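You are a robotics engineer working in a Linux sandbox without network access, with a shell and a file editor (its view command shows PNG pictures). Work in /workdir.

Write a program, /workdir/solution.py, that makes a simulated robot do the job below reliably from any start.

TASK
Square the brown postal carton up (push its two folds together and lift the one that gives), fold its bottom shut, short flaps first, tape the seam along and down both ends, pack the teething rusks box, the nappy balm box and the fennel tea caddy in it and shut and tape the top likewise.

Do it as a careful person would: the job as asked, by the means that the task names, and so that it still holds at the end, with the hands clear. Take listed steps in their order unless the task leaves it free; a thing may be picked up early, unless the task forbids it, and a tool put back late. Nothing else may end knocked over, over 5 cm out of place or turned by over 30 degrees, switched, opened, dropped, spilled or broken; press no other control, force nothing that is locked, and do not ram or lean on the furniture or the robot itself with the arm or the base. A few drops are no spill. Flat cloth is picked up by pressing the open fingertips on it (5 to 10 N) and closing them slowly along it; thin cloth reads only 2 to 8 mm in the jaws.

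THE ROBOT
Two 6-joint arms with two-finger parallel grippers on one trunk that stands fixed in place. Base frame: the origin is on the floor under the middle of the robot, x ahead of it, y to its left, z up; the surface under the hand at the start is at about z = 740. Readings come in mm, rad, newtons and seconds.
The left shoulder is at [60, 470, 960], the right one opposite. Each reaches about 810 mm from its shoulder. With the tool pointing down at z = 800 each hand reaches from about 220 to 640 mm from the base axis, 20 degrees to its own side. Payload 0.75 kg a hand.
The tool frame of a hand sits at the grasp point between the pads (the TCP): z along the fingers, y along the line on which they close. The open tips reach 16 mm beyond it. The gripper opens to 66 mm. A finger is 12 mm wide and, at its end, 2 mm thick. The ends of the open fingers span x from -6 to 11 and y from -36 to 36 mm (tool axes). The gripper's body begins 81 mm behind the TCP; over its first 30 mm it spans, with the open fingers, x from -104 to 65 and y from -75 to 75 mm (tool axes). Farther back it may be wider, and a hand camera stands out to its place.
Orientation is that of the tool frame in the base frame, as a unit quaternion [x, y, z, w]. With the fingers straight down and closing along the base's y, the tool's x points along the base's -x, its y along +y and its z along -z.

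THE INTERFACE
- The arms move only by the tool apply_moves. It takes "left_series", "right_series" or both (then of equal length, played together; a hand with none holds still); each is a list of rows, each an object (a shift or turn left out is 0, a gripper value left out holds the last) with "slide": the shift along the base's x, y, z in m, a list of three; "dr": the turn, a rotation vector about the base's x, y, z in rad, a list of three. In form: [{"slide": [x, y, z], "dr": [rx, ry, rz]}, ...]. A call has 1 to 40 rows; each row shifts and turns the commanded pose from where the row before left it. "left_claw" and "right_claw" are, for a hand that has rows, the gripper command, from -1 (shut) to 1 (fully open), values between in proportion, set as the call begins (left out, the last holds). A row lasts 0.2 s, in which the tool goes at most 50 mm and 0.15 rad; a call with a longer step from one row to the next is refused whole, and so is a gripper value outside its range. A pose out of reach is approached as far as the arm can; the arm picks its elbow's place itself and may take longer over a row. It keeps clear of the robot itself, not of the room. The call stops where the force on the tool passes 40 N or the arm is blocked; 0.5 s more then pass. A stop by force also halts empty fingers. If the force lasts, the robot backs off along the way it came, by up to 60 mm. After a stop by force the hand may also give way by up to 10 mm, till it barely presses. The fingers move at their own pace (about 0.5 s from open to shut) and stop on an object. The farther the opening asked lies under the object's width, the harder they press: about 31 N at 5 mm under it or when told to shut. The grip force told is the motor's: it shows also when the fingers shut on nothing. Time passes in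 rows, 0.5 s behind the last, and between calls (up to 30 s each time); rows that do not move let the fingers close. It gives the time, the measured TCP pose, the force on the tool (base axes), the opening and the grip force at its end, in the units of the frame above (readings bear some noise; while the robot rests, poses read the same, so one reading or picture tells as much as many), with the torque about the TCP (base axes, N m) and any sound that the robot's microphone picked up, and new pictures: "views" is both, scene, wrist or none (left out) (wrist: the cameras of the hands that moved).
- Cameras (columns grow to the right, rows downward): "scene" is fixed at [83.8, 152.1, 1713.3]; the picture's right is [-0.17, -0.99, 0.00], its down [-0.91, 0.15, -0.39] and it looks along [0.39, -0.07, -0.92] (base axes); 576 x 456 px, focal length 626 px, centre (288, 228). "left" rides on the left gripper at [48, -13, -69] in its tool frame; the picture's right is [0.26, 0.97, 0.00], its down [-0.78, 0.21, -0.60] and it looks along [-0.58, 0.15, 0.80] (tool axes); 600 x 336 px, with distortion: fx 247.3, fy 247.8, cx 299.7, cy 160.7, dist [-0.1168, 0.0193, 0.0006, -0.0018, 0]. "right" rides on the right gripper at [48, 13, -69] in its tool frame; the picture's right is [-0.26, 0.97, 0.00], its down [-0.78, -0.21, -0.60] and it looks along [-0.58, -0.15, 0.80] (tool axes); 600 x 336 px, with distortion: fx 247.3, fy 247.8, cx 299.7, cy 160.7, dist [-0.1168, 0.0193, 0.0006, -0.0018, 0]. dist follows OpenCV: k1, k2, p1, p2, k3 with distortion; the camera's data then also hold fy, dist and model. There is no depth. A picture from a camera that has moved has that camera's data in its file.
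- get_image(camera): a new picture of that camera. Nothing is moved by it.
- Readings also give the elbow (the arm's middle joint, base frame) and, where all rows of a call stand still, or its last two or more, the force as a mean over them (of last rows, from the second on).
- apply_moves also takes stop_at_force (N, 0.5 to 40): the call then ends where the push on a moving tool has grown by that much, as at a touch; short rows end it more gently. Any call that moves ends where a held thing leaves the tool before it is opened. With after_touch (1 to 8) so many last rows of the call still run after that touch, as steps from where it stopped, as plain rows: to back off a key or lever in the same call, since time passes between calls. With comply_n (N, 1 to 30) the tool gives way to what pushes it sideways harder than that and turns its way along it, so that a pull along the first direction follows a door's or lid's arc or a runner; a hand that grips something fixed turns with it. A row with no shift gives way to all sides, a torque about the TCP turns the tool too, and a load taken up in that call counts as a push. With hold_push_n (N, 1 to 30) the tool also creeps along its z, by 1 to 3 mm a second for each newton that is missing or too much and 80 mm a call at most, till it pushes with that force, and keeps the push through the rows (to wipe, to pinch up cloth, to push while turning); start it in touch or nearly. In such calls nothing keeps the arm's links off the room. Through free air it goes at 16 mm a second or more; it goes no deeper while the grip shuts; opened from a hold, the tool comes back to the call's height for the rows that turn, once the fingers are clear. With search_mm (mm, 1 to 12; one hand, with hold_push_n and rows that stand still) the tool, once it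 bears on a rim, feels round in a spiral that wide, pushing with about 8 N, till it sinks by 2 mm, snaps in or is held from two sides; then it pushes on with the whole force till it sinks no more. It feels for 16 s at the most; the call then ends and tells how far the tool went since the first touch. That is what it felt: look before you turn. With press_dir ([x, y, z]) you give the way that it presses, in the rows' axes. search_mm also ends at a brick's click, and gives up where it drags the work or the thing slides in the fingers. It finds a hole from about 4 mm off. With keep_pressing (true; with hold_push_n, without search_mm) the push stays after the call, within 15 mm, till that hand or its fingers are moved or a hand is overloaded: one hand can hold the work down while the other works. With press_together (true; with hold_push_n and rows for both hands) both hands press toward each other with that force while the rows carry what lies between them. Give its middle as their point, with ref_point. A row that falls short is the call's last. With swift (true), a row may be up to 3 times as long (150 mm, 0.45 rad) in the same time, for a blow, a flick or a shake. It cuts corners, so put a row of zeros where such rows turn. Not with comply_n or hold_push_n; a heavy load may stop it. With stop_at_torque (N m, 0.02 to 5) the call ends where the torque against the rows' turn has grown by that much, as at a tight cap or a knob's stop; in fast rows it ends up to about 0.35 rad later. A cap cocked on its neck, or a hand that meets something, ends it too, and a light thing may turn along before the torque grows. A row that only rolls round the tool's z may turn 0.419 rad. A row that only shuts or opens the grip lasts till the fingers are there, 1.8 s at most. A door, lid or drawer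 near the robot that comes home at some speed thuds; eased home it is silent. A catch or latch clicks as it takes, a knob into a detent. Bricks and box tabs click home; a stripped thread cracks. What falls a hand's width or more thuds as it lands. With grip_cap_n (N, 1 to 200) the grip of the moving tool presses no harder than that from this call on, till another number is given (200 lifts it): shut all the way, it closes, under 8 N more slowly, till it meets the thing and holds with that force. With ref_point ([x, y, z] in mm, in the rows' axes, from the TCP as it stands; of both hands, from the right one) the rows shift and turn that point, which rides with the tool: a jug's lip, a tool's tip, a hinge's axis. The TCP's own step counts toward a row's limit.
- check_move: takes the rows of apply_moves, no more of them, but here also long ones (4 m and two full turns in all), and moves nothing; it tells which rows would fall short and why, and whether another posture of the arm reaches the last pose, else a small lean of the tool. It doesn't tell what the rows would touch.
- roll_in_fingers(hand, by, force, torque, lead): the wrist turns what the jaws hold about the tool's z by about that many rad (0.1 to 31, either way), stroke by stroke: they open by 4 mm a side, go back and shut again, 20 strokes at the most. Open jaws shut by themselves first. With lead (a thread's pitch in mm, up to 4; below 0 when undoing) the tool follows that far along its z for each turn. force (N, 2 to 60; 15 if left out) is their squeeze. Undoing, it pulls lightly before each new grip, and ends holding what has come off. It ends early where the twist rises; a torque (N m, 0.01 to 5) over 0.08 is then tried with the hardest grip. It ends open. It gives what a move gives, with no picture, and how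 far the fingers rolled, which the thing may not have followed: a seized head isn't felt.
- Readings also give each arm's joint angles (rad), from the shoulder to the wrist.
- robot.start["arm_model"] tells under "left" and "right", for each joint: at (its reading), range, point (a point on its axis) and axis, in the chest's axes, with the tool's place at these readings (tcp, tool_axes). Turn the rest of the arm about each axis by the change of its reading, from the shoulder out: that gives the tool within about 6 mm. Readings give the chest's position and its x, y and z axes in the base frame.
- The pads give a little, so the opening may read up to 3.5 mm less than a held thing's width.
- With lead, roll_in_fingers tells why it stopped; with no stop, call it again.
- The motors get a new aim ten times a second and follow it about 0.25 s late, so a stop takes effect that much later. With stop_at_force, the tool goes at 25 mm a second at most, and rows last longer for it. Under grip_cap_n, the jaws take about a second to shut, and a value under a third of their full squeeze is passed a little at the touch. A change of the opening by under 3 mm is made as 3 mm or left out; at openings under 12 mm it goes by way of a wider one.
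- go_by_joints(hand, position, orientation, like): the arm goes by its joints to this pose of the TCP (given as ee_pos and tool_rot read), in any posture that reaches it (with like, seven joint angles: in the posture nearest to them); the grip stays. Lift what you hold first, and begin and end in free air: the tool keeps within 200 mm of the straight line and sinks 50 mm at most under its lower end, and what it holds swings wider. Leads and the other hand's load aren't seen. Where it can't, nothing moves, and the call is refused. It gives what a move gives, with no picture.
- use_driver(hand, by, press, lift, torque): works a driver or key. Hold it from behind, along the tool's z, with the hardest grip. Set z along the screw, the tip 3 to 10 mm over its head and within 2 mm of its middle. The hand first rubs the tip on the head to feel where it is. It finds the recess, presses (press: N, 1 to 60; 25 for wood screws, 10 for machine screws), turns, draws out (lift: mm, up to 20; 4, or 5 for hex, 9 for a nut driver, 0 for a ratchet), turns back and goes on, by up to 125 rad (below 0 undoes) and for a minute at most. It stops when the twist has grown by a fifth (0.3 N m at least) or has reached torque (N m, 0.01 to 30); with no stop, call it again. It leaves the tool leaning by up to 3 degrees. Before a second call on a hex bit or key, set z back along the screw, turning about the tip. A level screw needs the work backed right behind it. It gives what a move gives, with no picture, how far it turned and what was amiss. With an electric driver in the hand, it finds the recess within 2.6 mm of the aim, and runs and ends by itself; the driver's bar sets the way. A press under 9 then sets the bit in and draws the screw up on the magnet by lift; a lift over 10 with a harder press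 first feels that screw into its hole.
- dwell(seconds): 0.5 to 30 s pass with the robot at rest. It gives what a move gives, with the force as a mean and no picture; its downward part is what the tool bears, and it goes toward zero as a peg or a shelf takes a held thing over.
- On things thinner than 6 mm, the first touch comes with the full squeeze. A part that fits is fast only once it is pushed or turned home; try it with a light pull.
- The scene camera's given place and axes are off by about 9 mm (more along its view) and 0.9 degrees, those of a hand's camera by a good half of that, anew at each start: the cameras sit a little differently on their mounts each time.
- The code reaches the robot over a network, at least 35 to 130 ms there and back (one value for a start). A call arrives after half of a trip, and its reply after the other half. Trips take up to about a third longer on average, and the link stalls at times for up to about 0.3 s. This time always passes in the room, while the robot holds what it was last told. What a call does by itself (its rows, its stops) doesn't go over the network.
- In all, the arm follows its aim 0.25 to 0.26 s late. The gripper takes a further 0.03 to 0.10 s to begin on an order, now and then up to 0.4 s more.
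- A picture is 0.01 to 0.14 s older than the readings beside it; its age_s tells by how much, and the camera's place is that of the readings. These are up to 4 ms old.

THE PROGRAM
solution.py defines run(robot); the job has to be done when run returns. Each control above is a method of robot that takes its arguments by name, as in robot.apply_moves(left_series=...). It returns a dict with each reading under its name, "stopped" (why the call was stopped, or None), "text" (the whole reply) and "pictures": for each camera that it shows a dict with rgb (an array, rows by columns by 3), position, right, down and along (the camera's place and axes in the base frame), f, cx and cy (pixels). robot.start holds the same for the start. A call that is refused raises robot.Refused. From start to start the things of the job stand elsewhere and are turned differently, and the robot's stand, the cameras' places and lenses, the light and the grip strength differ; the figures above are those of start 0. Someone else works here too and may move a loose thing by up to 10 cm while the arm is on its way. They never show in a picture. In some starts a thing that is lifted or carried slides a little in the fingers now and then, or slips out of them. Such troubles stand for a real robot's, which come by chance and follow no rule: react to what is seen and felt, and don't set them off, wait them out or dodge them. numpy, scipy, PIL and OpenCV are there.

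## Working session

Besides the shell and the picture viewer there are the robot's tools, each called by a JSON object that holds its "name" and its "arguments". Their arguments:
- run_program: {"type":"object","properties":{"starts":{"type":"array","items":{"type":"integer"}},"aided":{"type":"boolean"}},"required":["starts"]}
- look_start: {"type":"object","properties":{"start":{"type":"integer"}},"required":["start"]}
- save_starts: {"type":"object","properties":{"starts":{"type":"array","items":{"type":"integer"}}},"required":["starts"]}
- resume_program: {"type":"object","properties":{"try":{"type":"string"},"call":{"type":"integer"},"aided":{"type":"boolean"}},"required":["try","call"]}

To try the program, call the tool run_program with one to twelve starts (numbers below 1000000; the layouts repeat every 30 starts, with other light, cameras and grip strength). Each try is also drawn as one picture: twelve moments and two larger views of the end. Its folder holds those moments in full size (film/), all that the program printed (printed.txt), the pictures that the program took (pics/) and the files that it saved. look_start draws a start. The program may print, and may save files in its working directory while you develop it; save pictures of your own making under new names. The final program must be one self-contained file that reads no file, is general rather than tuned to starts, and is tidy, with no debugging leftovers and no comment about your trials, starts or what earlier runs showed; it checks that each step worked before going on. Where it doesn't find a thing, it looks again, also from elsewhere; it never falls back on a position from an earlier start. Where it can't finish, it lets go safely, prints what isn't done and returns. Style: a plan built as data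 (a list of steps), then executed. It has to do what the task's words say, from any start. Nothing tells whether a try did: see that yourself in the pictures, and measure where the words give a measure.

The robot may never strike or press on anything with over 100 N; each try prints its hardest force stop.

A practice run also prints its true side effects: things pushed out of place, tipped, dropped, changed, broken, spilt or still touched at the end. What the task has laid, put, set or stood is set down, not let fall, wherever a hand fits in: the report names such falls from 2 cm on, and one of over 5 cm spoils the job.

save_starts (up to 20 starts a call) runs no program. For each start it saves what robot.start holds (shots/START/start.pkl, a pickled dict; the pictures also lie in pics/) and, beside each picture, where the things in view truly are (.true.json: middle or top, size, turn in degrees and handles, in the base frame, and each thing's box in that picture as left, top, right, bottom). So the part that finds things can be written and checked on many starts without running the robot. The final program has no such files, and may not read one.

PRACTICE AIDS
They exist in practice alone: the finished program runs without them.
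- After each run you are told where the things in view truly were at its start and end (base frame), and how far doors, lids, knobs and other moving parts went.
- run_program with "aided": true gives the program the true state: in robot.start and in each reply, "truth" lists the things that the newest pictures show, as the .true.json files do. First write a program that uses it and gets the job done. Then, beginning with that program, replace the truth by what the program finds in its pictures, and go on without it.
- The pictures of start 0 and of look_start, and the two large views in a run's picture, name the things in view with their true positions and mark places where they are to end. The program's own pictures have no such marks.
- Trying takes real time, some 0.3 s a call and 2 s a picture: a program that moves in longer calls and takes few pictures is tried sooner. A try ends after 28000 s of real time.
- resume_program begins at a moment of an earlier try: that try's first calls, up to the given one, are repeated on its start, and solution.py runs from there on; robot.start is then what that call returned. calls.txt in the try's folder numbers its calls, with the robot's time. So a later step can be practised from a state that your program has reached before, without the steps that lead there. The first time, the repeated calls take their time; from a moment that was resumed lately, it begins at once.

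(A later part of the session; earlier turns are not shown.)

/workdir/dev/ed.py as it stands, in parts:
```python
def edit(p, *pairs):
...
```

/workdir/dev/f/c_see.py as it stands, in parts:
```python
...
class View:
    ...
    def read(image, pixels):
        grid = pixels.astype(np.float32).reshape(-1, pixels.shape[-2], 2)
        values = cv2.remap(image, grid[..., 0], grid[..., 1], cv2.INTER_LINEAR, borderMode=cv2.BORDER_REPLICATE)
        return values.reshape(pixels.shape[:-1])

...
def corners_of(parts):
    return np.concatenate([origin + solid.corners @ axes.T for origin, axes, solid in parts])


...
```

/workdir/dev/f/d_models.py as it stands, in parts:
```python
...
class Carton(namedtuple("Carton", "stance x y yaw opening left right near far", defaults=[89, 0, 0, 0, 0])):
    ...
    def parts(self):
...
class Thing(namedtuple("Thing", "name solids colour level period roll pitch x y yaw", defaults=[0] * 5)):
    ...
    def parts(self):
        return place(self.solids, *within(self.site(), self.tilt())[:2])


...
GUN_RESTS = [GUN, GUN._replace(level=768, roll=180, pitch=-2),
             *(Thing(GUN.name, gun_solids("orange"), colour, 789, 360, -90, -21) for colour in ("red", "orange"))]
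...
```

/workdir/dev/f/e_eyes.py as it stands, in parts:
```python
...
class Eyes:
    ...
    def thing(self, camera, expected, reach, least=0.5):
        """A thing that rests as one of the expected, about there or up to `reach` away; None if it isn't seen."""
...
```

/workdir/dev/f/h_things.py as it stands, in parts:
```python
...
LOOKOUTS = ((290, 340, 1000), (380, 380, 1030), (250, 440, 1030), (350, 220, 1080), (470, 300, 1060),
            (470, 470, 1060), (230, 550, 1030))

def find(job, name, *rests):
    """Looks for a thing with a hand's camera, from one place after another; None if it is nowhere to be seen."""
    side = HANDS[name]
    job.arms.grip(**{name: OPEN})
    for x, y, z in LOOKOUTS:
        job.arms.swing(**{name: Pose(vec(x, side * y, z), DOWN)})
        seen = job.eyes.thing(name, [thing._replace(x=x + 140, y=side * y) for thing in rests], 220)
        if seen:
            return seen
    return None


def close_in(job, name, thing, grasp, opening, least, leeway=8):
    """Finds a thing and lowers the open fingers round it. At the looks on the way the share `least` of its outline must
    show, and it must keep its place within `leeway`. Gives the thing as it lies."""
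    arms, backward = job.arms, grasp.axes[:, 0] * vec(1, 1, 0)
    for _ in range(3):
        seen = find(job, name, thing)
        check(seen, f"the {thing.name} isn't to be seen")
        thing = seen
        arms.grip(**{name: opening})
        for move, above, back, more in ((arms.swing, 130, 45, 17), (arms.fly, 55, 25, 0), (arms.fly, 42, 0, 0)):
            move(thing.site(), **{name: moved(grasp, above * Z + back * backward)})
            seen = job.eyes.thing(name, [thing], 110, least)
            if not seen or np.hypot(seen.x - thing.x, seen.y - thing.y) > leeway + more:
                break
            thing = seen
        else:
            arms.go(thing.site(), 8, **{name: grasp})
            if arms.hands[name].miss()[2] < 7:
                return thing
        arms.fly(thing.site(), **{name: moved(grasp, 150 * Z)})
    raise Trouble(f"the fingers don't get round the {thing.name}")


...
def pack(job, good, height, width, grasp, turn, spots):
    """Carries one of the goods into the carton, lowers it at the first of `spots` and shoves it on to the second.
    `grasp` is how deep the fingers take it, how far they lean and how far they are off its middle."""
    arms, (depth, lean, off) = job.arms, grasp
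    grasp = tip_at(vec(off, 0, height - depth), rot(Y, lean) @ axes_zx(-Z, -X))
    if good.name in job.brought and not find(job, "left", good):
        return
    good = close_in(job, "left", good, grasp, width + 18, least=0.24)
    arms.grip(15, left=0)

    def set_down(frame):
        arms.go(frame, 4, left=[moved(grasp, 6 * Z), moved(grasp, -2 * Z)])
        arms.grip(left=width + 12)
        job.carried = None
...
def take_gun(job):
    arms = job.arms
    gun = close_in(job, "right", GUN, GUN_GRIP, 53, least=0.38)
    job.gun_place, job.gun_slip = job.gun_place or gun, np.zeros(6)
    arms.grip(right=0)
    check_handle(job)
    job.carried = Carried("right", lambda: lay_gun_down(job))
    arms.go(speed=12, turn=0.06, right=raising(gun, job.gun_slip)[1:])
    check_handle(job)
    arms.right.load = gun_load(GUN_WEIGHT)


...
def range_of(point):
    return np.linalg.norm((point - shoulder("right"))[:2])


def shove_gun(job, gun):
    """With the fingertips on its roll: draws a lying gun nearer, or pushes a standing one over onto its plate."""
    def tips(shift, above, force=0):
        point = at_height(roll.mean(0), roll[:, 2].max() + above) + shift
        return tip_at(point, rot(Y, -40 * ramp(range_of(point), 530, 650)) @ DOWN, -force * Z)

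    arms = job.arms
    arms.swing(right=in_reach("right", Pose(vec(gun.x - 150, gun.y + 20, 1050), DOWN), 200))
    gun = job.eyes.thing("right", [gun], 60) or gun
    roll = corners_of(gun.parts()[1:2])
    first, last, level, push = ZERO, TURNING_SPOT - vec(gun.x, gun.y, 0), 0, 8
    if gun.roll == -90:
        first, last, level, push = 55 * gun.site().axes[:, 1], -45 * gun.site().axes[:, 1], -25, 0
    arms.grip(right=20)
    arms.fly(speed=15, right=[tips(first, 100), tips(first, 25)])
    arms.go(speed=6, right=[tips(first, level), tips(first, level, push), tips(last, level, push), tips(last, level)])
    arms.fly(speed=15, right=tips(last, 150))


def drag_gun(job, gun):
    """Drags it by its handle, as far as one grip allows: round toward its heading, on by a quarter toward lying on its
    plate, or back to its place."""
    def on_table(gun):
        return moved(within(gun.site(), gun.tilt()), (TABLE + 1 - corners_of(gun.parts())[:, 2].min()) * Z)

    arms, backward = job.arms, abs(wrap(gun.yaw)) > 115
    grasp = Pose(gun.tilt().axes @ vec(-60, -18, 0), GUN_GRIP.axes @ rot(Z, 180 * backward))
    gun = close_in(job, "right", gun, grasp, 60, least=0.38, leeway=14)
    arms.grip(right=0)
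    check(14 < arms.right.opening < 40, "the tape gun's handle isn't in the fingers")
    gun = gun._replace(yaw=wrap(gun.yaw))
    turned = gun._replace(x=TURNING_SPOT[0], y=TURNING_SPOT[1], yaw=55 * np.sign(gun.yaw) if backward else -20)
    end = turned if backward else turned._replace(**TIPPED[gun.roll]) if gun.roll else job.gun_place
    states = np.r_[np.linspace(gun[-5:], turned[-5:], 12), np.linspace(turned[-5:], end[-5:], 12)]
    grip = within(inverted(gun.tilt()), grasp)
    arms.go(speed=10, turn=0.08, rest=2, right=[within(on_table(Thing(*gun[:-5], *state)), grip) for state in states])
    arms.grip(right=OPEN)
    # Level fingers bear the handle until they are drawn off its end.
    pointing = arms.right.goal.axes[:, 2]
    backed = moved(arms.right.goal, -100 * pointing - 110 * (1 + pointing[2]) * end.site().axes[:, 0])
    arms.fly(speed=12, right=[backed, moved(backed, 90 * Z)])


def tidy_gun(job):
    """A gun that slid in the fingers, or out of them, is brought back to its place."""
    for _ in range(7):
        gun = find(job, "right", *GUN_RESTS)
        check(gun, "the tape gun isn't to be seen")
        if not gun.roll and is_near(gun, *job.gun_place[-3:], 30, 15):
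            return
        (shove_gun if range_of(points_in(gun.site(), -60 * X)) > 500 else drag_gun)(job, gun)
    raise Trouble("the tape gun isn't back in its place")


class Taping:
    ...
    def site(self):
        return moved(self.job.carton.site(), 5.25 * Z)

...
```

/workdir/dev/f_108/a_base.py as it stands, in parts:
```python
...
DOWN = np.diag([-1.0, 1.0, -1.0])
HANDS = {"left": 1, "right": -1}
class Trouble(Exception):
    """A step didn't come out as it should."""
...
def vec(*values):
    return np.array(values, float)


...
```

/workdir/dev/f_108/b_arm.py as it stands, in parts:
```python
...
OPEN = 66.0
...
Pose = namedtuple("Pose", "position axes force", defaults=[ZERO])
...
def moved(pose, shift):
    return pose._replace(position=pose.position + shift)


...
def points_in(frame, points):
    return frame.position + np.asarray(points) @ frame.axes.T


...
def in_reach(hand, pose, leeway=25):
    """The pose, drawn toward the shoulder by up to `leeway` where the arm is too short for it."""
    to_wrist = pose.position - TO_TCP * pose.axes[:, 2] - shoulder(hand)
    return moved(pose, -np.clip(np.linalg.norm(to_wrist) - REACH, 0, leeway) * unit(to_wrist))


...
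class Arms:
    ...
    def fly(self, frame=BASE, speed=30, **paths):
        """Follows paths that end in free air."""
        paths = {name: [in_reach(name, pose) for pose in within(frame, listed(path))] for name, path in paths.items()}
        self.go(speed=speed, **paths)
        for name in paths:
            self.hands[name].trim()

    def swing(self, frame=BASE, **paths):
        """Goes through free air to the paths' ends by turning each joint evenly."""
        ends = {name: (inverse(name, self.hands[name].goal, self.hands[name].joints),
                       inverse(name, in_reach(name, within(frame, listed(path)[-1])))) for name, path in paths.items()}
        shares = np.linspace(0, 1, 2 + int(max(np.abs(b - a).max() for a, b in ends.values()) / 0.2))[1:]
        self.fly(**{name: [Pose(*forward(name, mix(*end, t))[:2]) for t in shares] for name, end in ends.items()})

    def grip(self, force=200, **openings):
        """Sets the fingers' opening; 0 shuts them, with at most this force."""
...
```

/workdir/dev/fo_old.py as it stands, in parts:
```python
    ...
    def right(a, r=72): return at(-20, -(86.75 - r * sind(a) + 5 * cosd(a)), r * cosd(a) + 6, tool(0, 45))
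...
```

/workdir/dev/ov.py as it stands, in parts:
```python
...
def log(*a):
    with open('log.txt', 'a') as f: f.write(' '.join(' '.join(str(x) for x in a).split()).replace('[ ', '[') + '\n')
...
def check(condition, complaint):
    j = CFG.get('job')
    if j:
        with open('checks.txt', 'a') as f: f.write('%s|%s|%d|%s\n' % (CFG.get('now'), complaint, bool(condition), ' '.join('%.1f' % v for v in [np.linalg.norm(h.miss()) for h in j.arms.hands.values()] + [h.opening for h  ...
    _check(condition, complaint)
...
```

{"name": "resume_program", "arguments": {"try": "runs/108_start158", "call": 151, "aided": true}}

```text
start 158: the program ran to its end; ended at 509 s after 78 calls; force stops 0; side effects: parcel back bottom is still touched; parcel front bottom is still touched; picture: runs/120_start158/film.png
truly, at the start (base frame, mm): brown postal carton middle [434.0, 19.0, 742.0], turned -74.0 degrees; teething rusks box middle [552.0, 276.0, 779.0], turned -96.0 degrees; brown postal carton inside top [391.0, 6.0, 828.0], turned -74.0 degrees; nappy balm box middle [378.0, 293.0, 761.0], turned -92.0 degrees; fennel tea caddy middle [465.0, 284.0, 780.0], turned -96.0 degrees; brown postal carton back bottom flap middle [392.0, -171.0, 752.0], turned to 0.0 degrees (shut 90.0, open 0.0); brown postal carton front bottom flap middle [344.0, -8.0, 742.0], turned to 0.0 degrees (shut 90.0, open 0.0); brown postal carton left bottom flap middle [338.0, 27.0, 749.0], turned to 0.0 degrees (shut 90.0, open 0.0); cream goods tray middle [467.0, 284.0, 747.0], turned -96.0 degrees; brown postal carton back wall middle [482.0, -144.0, 752.0], turned to 178.0 degrees (shut 90.0, open 0.0); brown postal carton left wall middle [424.0, 52.0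, 749.0], turned to 2.0 degrees (shut 90.0, open 0.0); brown postal carton back top flap middle [572.0, -118.0, 752.0], turned to 0.0 degrees (shut 90.0, open 0.0); brown postal carton front top flap middle [524.0, 45.0, 742.0], turned to 0.0 degrees (shut 90.0, open 0.0); brown postal carton left top flap middle [510.0, 78.0, 749.0], turned to 0.0 degrees (shut 90.0, open 0.0); red tape gun middle [405.0, -388.0, 769.0], turned 32.0 degrees; postal carton leaflet middle [758.0, -88.0, 873.0], turned -80.0 degrees
truly, at the end (base frame, mm): brown postal carton middle [371.0, 12.0, 876.0], turned -169.0 degrees; teething rusks box middle [552.0, 276.0, 779.0], turned -96.0 degrees; brown postal carton inside top [388.0, -73.0, 921.0], turned -169.0 degrees; nappy balm box middle [378.0, 293.0, 761.0], turned -92.0 degrees; fennel tea caddy middle [465.0, 284.0, 780.0], turned -96.0 degrees; brown postal carton right bottom flap middle [307.0, -90.0, 919.0], turned to 96.0 degrees (shut 90.0, open 0.0); brown postal carton right wall middle [265.0, -97.0, 876.0], turned to 87.8 degrees (shut 90.0, open 0.0); brown postal carton front bottom flap middle [379.0, -30.0, 927.0], turned to 90.4 degrees (shut 90.0, open 0.0); brown postal carton back bottom flap middle [390.0, -117.0, 927.0], turned to 90.4 degrees (shut 90.0, open 0.0); brown postal carton back wall middle [398.0, -159.0, 876.0], turned to 92.2 degrees (shut 90.0, open 0.0); brown postal carton left bottom flap middle [462.0, -57.0, 918.0], turned to 96.7 degrees (shut 90.0, open 0.0); brown postal carton right top flap middle [265.0, -96.0, 786.0], turned to 0.0 degrees (shut 90.0, open 0.0); brown postal carton front top flap middle [371.0, 12.0, 783.0], turned to 0.1 degrees (shut 90.0, open 0.0); brown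 postal carton back top flap middle [398.0, -159.0, 783.0], turned to 0.8 degrees (shut 90.0, open 0.0); brown postal carton left wall middle [504.0, -51.0, 876.0], turned to 87.8 degrees (shut 90.0, open 0.0); red tape gun middle [355.0, -397.0, 827.0], turned -28.0 degrees
truly, parts that move: brown postal carton back bottom flap turns from 90 (shut) to 0 (open) degrees: 0 at the start, 0 to 90.4 on the way, 90.4 at the end; brown postal carton front bottom flap turns from 90 (shut) to 0 (open) degrees: 0 at the start, 0 to 90.4 on the way, 90.4 at the end; brown postal carton left bottom flap turns from 90 (shut) to 0 (open) degrees: 0 at the start, 0 to 96.7 on the way, 96.7 at the end; brown postal carton back wall turns from 90 (shut) to 0 (open) degrees: 178 at the start, 92.2 to 178 on the way, 92.2 at the end; brown postal carton left wall turns from 90 (shut) to 0 (open) degrees: 2 at the start, 2 to 87.8 on the way, 87.8 at the end; brown postal carton back top flap turns from 90 (shut) to 0 (open) degrees: 0 at the start, 0 to 1.1 on the way, 0.8 at the end; brown postal carton front top flap turns from 90 (shut) to 0 (open) degrees: 0 at the start, -0.1 to 0.1 on the way, 0.1 at the end; brown postal carton left top flap turns from 90 (shut) to 0 (open) degrees: 0 at the start, 0 to 0 on the way, -0 at the end
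```

```bash
cd /workdir; dev/G 120
```

```text
DROPPED
171 [627 -523 -145] err [0.3 -1.2 3.8] roll 180 180 (176, 767.0, 761.0)
181 [454 -406 -147] err [-3.2 -1.5 -0.8] roll 180 180 (180, 769.0, 768.0)
199 [444 -406 -55] err [0.1 -0.8 1.5] roll 180 180 (176, 767.0, 761.0)
(7 unseen) TROUBLE the isn't to be seen
FAILED SystemError('halt') [('run', 2157), ('run', 1964), ('succeeds', 1947), ('action', 2133)]
```

```bash
cd /workdir; cat > /tmp/e.py <<'E'
exec(open('dev/ed.py').read())
edit('h_things.py', ("    # Level fingers bear", "\n\ndef tidy_gun"), '''    pointing_down = arms.right.goal._replace(axes=end.site().axes @ grasp.axes)
    arms.fly(speed=12, right=[pointing_down, moved(pointing_down, 130 * Z)])
''')
E
python3 /tmp/e.py; dev/B from=108_start158:9 drops=8 seed=9 halt=1
```

```text
resume /workdir/runs/108_start158 call 151
```

{"name": "resume_program", "arguments": {"try": "runs/108_start158", "call": 151, "aided": true}}

```text
start 158: the program ran to its end; ended at 1896 s after 751 calls; force stops 0; side effects: parcel back bottom is still touched; parcel front bottom is still touched; picture: runs/121_start158/film.png
truly, at the start (base frame, mm): brown postal carton middle [434.0, 19.0, 742.0], turned -74.0 degrees; teething rusks box middle [552.0, 276.0, 779.0], turned -96.0 degrees; brown postal carton inside top [391.0, 6.0, 828.0], turned -74.0 degrees; nappy balm box middle [378.0, 293.0, 761.0], turned -92.0 degrees; fennel tea caddy middle [465.0, 284.0, 780.0], turned -96.0 degrees; brown postal carton back bottom flap middle [392.0, -171.0, 752.0], turned to 0.0 degrees (shut 90.0, open 0.0); brown postal carton front bottom flap middle [344.0, -8.0, 742.0], turned to 0.0 degrees (shut 90.0, open 0.0); brown postal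 carton left bottom flap middle [338.0, 27.0, 749.0], turned to 0.0 degrees (shut 90.0, open 0.0); cream goods tray middle [467.0, 284.0, 747.0], turned -96.0 degrees; brown postal carton back wall middle [482.0, -144.0, 752.0], turned to 178.0 degrees (shut 90.0, open 0.0); brown postal carton left wall middle [424.0, 52.0, 749.0], turned to 2.0 degrees (shut 90.0, open 0.0); brown postal carton back top flap middle [572.0, -118.0, 752.0], turned to 0.0 degrees (shut 90.0, open 0.0); brown postal carton front top flap middle [524.0, 45.0, 742.0], turned to 0.0 degrees (shut 90.0, open 0.0); brown postal carton left top flap middle [510.0, 78.0, 749.0], turned to 0.0 degrees (shut 90.0, open 0.0); red tape gun middle [405.0, -388.0, 769.0], turned 32.0 degrees; postal carton leaflet middle [758.0, -88.0, 873.0], turned -80.0 degrees
truly, at the end (base frame, mm): brown postal carton middle [372.0, 3.0, 876.0], turned -175.0 degrees; teething rusks box middle [552.0, 276.0, 779.0], turned -96.0 degrees; brown postal carton inside top [379.0, -84.0, 921.0], turned -175.0 degrees; nappy balm box middle [378.0, 293.0, 761.0], turned -92.0 degrees; fennel tea caddy middle [465.0, 284.0, 780.0], turned -96.0 degrees; brown postal carton right bottom flap middle [300.0, -90.0, 919.0], turned to 95.5 degrees (shut 90.0, open 0.0); brown postal carton right wall middle [257.0, -94.0, 876.0], turned to 89.6 degrees (shut 90.0, open 0.0); brown postal carton front bottom flap middle [375.0, -40.0, 927.0], turned to 90.6 degrees (shut 90.0, open 0.0); brown postal carton back bottom flap middle [381.0, -127.0, 927.0], turned to 90.6 degrees (shut 90.0, open 0.0); brown postal carton back wall middle [385.0, -170.0, 876.0], turned to 90.4 degrees (shut 90.0, open 0.0); brown postal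 carton left bottom flap middle [457.0, -77.0, 918.0], turned to 96.4 degrees (shut 90.0, open 0.0); brown postal carton right top flap middle [257.0, -94.0, 786.0], turned to 0.0 degrees (shut 90.0, open 0.0); brown postal carton front top flap middle [372.0, 2.0, 783.0], turned to 1.4 degrees (shut 90.0, open 0.0); brown postal carton back top flap middle [385.0, -171.0, 783.0], turned to -0.6 degrees (shut 90.0, open 0.0); brown postal carton left wall middle [500.0, -74.0, 876.0], turned to 89.6 degrees (shut 90.0, open 0.0); red tape gun middle [402.0, -383.0, 769.0], turned 35.0 degrees
truly, parts that move: brown postal carton back bottom flap turns from 90 (shut) to 0 (open) degrees: 0 at the start, 0 to 90.6 on the way, 90.6 at the end; brown postal carton front bottom flap turns from 90 (shut) to 0 (open) degrees: 0 at the start, 0 to 90.6 on the way, 90.6 at the end; brown postal carton left bottom flap turns from 90 (shut) to 0 (open) degrees: 0 at the start, 0 to 96.7 on the way, 96.4 at the end; brown postal carton back wall turns from 90 (shut) to 0 (open) degrees: 178 at the start, 90.4 to 178 on the way, 90.4 at the end; brown postal carton left wall turns from 90 (shut) to 0 (open) degrees: 2 at the start, 2 to 89.6 on the way, 89.6 at the end; brown postal carton back top flap turns from 90 (shut) to 0 (open) degrees: 0 at the start, -0.7 to 1.1 on the way, -0.6 at the end; brown postal carton front top flap turns from 90 (shut) to 0 (open) degrees: 0 at the start, -0.2 to 1.5 on the way, 1.4 at the end; brown postal carton left top flap turns from 90 (shut) to 0 (open) degrees: 0 at the start, 0 to 0 on the way, -0 at the end
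The carton is packed and taped.
```

```bash
cd /workdir; dev/G 121
```

```text
DROPPED
171 [628 -268 134] err [-3. -0.1 0.2] roll 0 0 (0, 769.0, 769.0)
181 [467 -356 165] err [-4.8 0. -0.3] roll 0 0 (0, 769.0, 769.0)
200 [440 -401 56] err [-0.9 3.5 -0.7] roll 0 0 (0, 769.0, 769.0)
219 [405 -388 32] err [-0.1 1. -0.2] roll 0 0 (0, 769.0, 769.0)
234 HEARD thud
DROPPED
(1 unseen) 241 [724 -480 -143] err [-3.3 -1.8 3.4] roll 180 180 (176, 767.0, 761.0)
251 [454 -448 167] err [-6.6 -0.5 0.3] roll 180 180 (180, 769.0, 769.0)
270 [446 -394 55] err [-1.7 -0.4 -0.1] roll 180 180 (176, 767.0, 761.0)
289 [389 -394 -19] err [1. -2.3 0.4] roll -90 -90 (90, 789.0, 772.0)
307 [434 -412 -25] err [-1.5 -2. -0.4] roll 0 0 (0, 769.0, 769.0)
325 [407 -390 32] err [-3.8 0.6 -0.9] roll 0 0 (0, 769.0, 769.0)
DROPPED
345 [429 -412 -177] err [-3. -4.2 -0.5] roll -90 -90 (90, 789.0, 772.0)
364 [442 -400 -55] err [0. -3.8 -0.4] roll -90 -90 (90, 789.0, 772.0)
382 [433 -410 -24] err [0.7 -2.4 -1. ] roll 0 0 (0, 769.0, 769.0)
400 [405 -388 32] err [-1.1 0.3 -0.9] roll 0 0 (0, 769.0, 769.0)
DROPPED
417 STOP stopped in row 3 (right hand): the held thing left the tool; the commanded pose is now the
421 [502 -389 -167] err [-3.9 -3.7 -0.5] roll -90 -90 (90, 789.0, 772.0)
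430 [481 -289 176] err [-3.3 -3.1 -0.6] roll 0 0 (0, 769.0, 769.0)
439 [446 -388 178] err [-5.2 -3.9 -1.5] roll 0 0 (0, 769.0, 769.0)
458 [441 -397 57] err [-1.9 1.6 -1.7] roll 0 0 (0, 769.0, 769.0)
477 [401 -385 34] err [-0.6 0. -1.4] roll 0 0 (0, 769.0, 769.0)
DROPPED
497 [554 -457 -139] err [-4.3 -5.4 1.9] roll 180 180 (176, 767.0, 761.0)
506 [453 -400 -141] err [-4.5 -5.8 -1.3] roll 180 180 (180, 769.0, 769.0)
524 [446 -402 -55] err [-0.6 -3.7 0.8] roll 180 180 (176, 767.0, 761.0)
542 [389 -395 -16] err [2.3 -1.9 -0.6] roll -90 -90 (90, 789.0, 772.0)
560 [435 -408 -25] err [2.4 -5.6 -1.9] roll 0 0 (0, 769.0, 769.0)
578 [405 -385 33] err [-0.2 -3.1 -2.1] roll 0 0 (0, 769.0, 769.0)
DROPPED
(1 unseen) 600 [608 -499 -147] err [-7.4 -11.1 0.8] roll 180 180 (176, 767.0, 761.0)
610 [453 -397 -150] err [-5. -8.7 -2. ] roll 180 180 (180, 769.0, 769.0)
628 [445 -402 -54] err [-1.5 -8.2 -0.2] roll 180 180 (176, 767.0, 761.0)
646 [396 -394 -15] err [3.4 -3.9 -2.5] roll -90 -90 (90, 789.0, 772.0)
664 [435 -407 -24] err [1.4 -6.4 -2.1] roll 0 0 (0, 769.0, 769.0)
682 [403 -384 34] err [-0.8 -4. -2.3] roll 0 0 (0, 769.0, 769.0)
DROPPED
(1 unseen) 704 [625 -486 -156] err [-7.4 -14.2 -0.6] roll 180 180 (176, 767.0, 761.0)
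714 [452 -396 -158] err [-5. -9. -3.3] roll 180 180 (180, 769.0, 769.0)
733 [445 -400 -54] err [-1.2 -9.5 -0.5] roll 180 180 (176, 767.0, 761.0)
751 [386 -392 -16] err [2.6 -6.1 -2.5] roll -90 -90 (90, 789.0, 772.0)
769 [433 -406 -24] err [2.6 -11.4 -2.9] roll 0 0 (0, 769.0, 769.0)
787 [402 -382 34] err [0.1 -8.1 -2.8] roll 0 0 (0, 769.0, 769.0)
802 HEARD thud
DROPPED
(1 unseen) 809 [700 -379 176] err [-0.1 212.6 -74.4] roll -90 0 (90, 789.0, 772.0)
(5 unseen) 827 [700 -379 176] err [-5.2 -18.8 -2.9] roll -90 -90 (90, 789.0, 772.0)
(4 unseen) 844 [705 -341 164] err [-3.2 -18.2 -1.9] roll -90 -90 (90, 789.0, 772.0)
(1 unseen) 855 [690 -330 113] err [-4.4 -21.3 -3.8] roll 0 0 (0, 769.0, 769.0)
865 [466 -372 126] err [-4.3 -10.8 -4.1] roll 0 0 (0, 769.0, 769.0)
883 [443 -392 58] err [-2.4 -10.1 -3. ] roll 0 0 (0, 769.0, 769.0)
902 [402 -383 35] err [0.3 -6.7 -3. ] roll 0 0 (0, 769.0, 769.0)
```

```bash
cd /workdir; cat > /tmp/e.py <<'E'
exec(open('dev/ed.py').read())
edit('h_things.py', ('def find(job', 'def close_in'), '''def sightings(job, name, *rests):
    """Looks for a thing with a hand's camera, from one place after another."""
    side = HANDS[name]
    job.arms.grip(**{name: OPEN})
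    for x, y, z in LOOKOUTS:
        job.arms.swing(**{name: Pose(vec(x, side * y, z), DOWN)})
        seen = job.eyes.thing(name, [thing._replace(x=x + 140, y=side * y) for thing in rests], 220)
        if seen:
            yield seen


''', "seen = find(job, name, thing)", "seen = next(sightings(job, name, thing), None)",
'not find(job, "left", good)', 'not any(sightings(job, "left", good))',
'''    arms = job.arms
    arms.swing(right=in_reach("right", Pose(vec(gun.x - 150, gun.y + 20, 1050), DOWN), 200))
    gun = job.eyes.thing("right", [gun], 60) or gun
    roll = corners_of(gun.parts()[1:2])
''', '''    arms, roll = job.arms, corners_of(gun.parts()[1:2])
''',
"def shove_gun(job, gun):", '''def is_far(gun):
    return range_of(points_in(gun.site(), -60 * X)) > 500


def find_gun(job):
    """A sighting from afar counts only if a look from nearer confirms it."""
    for gun in sightings(job, "right", *GUN_RESTS):
        if is_far(gun):
            job.arms.swing(right=in_reach("right", Pose(vec(gun.x - 150, gun.y + 20, 1050), DOWN), 200))
            gun = job.eyes.thing("right", [gun], 60)
        if gun:
            return gun
    raise Trouble("the tape gun isn't to be seen")


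def shove_gun(job, gun):''',
'''        gun = find(job, "right", *GUN_RESTS)
        check(gun, "the tape gun isn't to be seen")
''', '''        gun = find_gun(job)
''', "(shove_gun if range_of(points_in(gun.site(), -60 * X)) > 500 else drag_gun)", "(shove_gun if is_far(gun) else drag_gun)", "for _ in range(7):", "for _ in range(8):")
E
python3 /tmp/e.py; sed -n '/^TURNING_SPOT/,/^class Taping/p' dev/f/h_things.py
cat > /tmp/t.py <<'E'
import re,glob
for f in sorted(glob.glob('/workdir/runs/10[3-8]*/log.txt')):
    for l in open(f):
        m=re.match(r'\d+ tape gun \[\s*(-?\d+) +(-?\d+) +(-?\d+)\]',l)
        if m: print(m.groups()); break
E
python3 /tmp/t.py | sort -u | tr '\n' ' '
```

```text
TURNING_SPOT = vec(440, -400, 0)
# For each roll at which a fallen gun rests: the roll and pitch from which it drops into the next better rest.
TIPPED = {180: {"roll": 265, "pitch": 8}, -90: {"roll": -32, "pitch": -3}}


def range_of(point):
    return np.linalg.norm((point - shoulder("right"))[:2])


def is_far(gun):
    return range_of(points_in(gun.site(), -60 * X)) > 500


def find_gun(job):
    """A sighting from afar counts only if a look from nearer confirms it."""
    for gun in sightings(job, "right", *GUN_RESTS):
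        if is_far(gun):
            job.arms.swing(right=in_reach("right", Pose(vec(gun.x - 150, gun.y + 20, 1050), DOWN), 200))
            gun = job.eyes.thing("right", [gun], 60)
        if gun:
            return gun
    raise Trouble("the tape gun isn't to be seen")


def shove_gun(job, gun):
    """With the fingertips on its roll: draws a lying gun nearer, or pushes a standing one over onto its plate."""
    def tips(shift, above, force=0):
        point = at_height(roll.mean(0), roll[:, 2].max() + above) + shift
        return tip_at(point, rot(Y, -40 * ramp(range_of(point), 530, 650)) @ DOWN, -force * Z)

    arms, roll = job.arms, corners_of(gun.parts()[1:2])
    first, last, level, push = ZERO, TURNING_SPOT - vec(gun.x, gun.y, 0), 0, 8
    if gun.roll == -90:
        first, last, level, push = 55 * gun.site().axes[:, 1], -45 * gun.site().axes[:, 1], -25, 0
    arms.grip(right=20)
    arms.fly(speed=15, right=[tips(first, 100), tips(first, 25)])
    arms.go(speed=6, right=[tips(first, level), tips(first, level, push), tips(last, level, push), tips(last, level)])
    arms.fly(speed=15, right=tips(last, 150))


def drag_gun(job, gun):
    """Drags it by its handle, as far as one grip allows: round toward its heading, on by a quarter toward lying on its
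    plate, or back to its place."""
    def on_table(gun):
        return moved(within(gun.site(), gun.tilt()), (TABLE + 1 - corners_of(gun.parts())[:, 2].min()) * Z)

    arms, backward = job.arms, abs(wrap(gun.yaw)) > 115
    grasp = Pose(gun.tilt().axes @ vec(-60, -18, 0), GUN_GRIP.axes @ rot(Z, 180 * backward))
    gun = close_in(job, "right", gun, grasp, 60, least=0.38, leeway=14)
    arms.grip(right=0)
    check(14 < arms.right.opening < 40, "the tape gun's handle isn't in the fingers")
    gun = gun._replace(yaw=wrap(gun.yaw))
    turned = gun._replace(x=TURNING_SPOT[0], y=TURNING_SPOT[1], yaw=55 * np.sign(gun.yaw) if backward else -20)
    end = turned if backward else turned._replace(**TIPPED[gun.roll]) if gun.roll else job.gun_place
    states = np.r_[np.linspace(gun[-5:], turned[-5:], 12), np.linspace(turned[-5:], end[-5:], 12)]
    grip = within(inverted(gun.tilt()), grasp)
    arms.go(speed=10, turn=0.08, rest=2, right=[within(on_table(Thing(*gun[:-5], *state)), grip) for state in states])
    arms.grip(right=OPEN)
    pointing_down = arms.right.goal._replace(axes=end.site().axes @ grasp.axes)
    arms.fly(speed=12, right=[pointing_down, moved(pointing_down, 130 * Z)])


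def tidy_gun(job):
    """A gun that slid in the fingers, or out of them, is brought back to its place."""
    for _ in range(8):
        gun = find_gun(job)
        if not gun.roll and is_near(gun, *job.gun_place[-3:], 30, 15):
            return
        (shove_gun if is_far(gun) else drag_gun)(job, gun)
    raise Trouble("the tape gun isn't back in its place")


class Taping:
('357', '-369', '15') ('358', '-369', '15') ('396', '-389', '12') ('403', '-384', '1') ('405', '-388', '32') ('406', '-402', '35') ('412', '-336', '5') ('421', '-433', '-13') ('426', '-343', '19') ('426', '-343', '20') ('435', '-385', '10') ('448', '-372', '13') ('452', '-404', '-16') ('455', '-378', '-7') ('459', '-416', '31') ('464', '-426', '-10') ('466', '-395', '27') ('505', '-390', '6') ('507', '-360', '-16') ('524', '-358', '15') ('534', '-415', '15') ('546', '-422', '1') ('559', '-392', '22') ('566', '-394', '22') 
```

```bash
cd /workdir; dev/B
```

```text
(no output)
```

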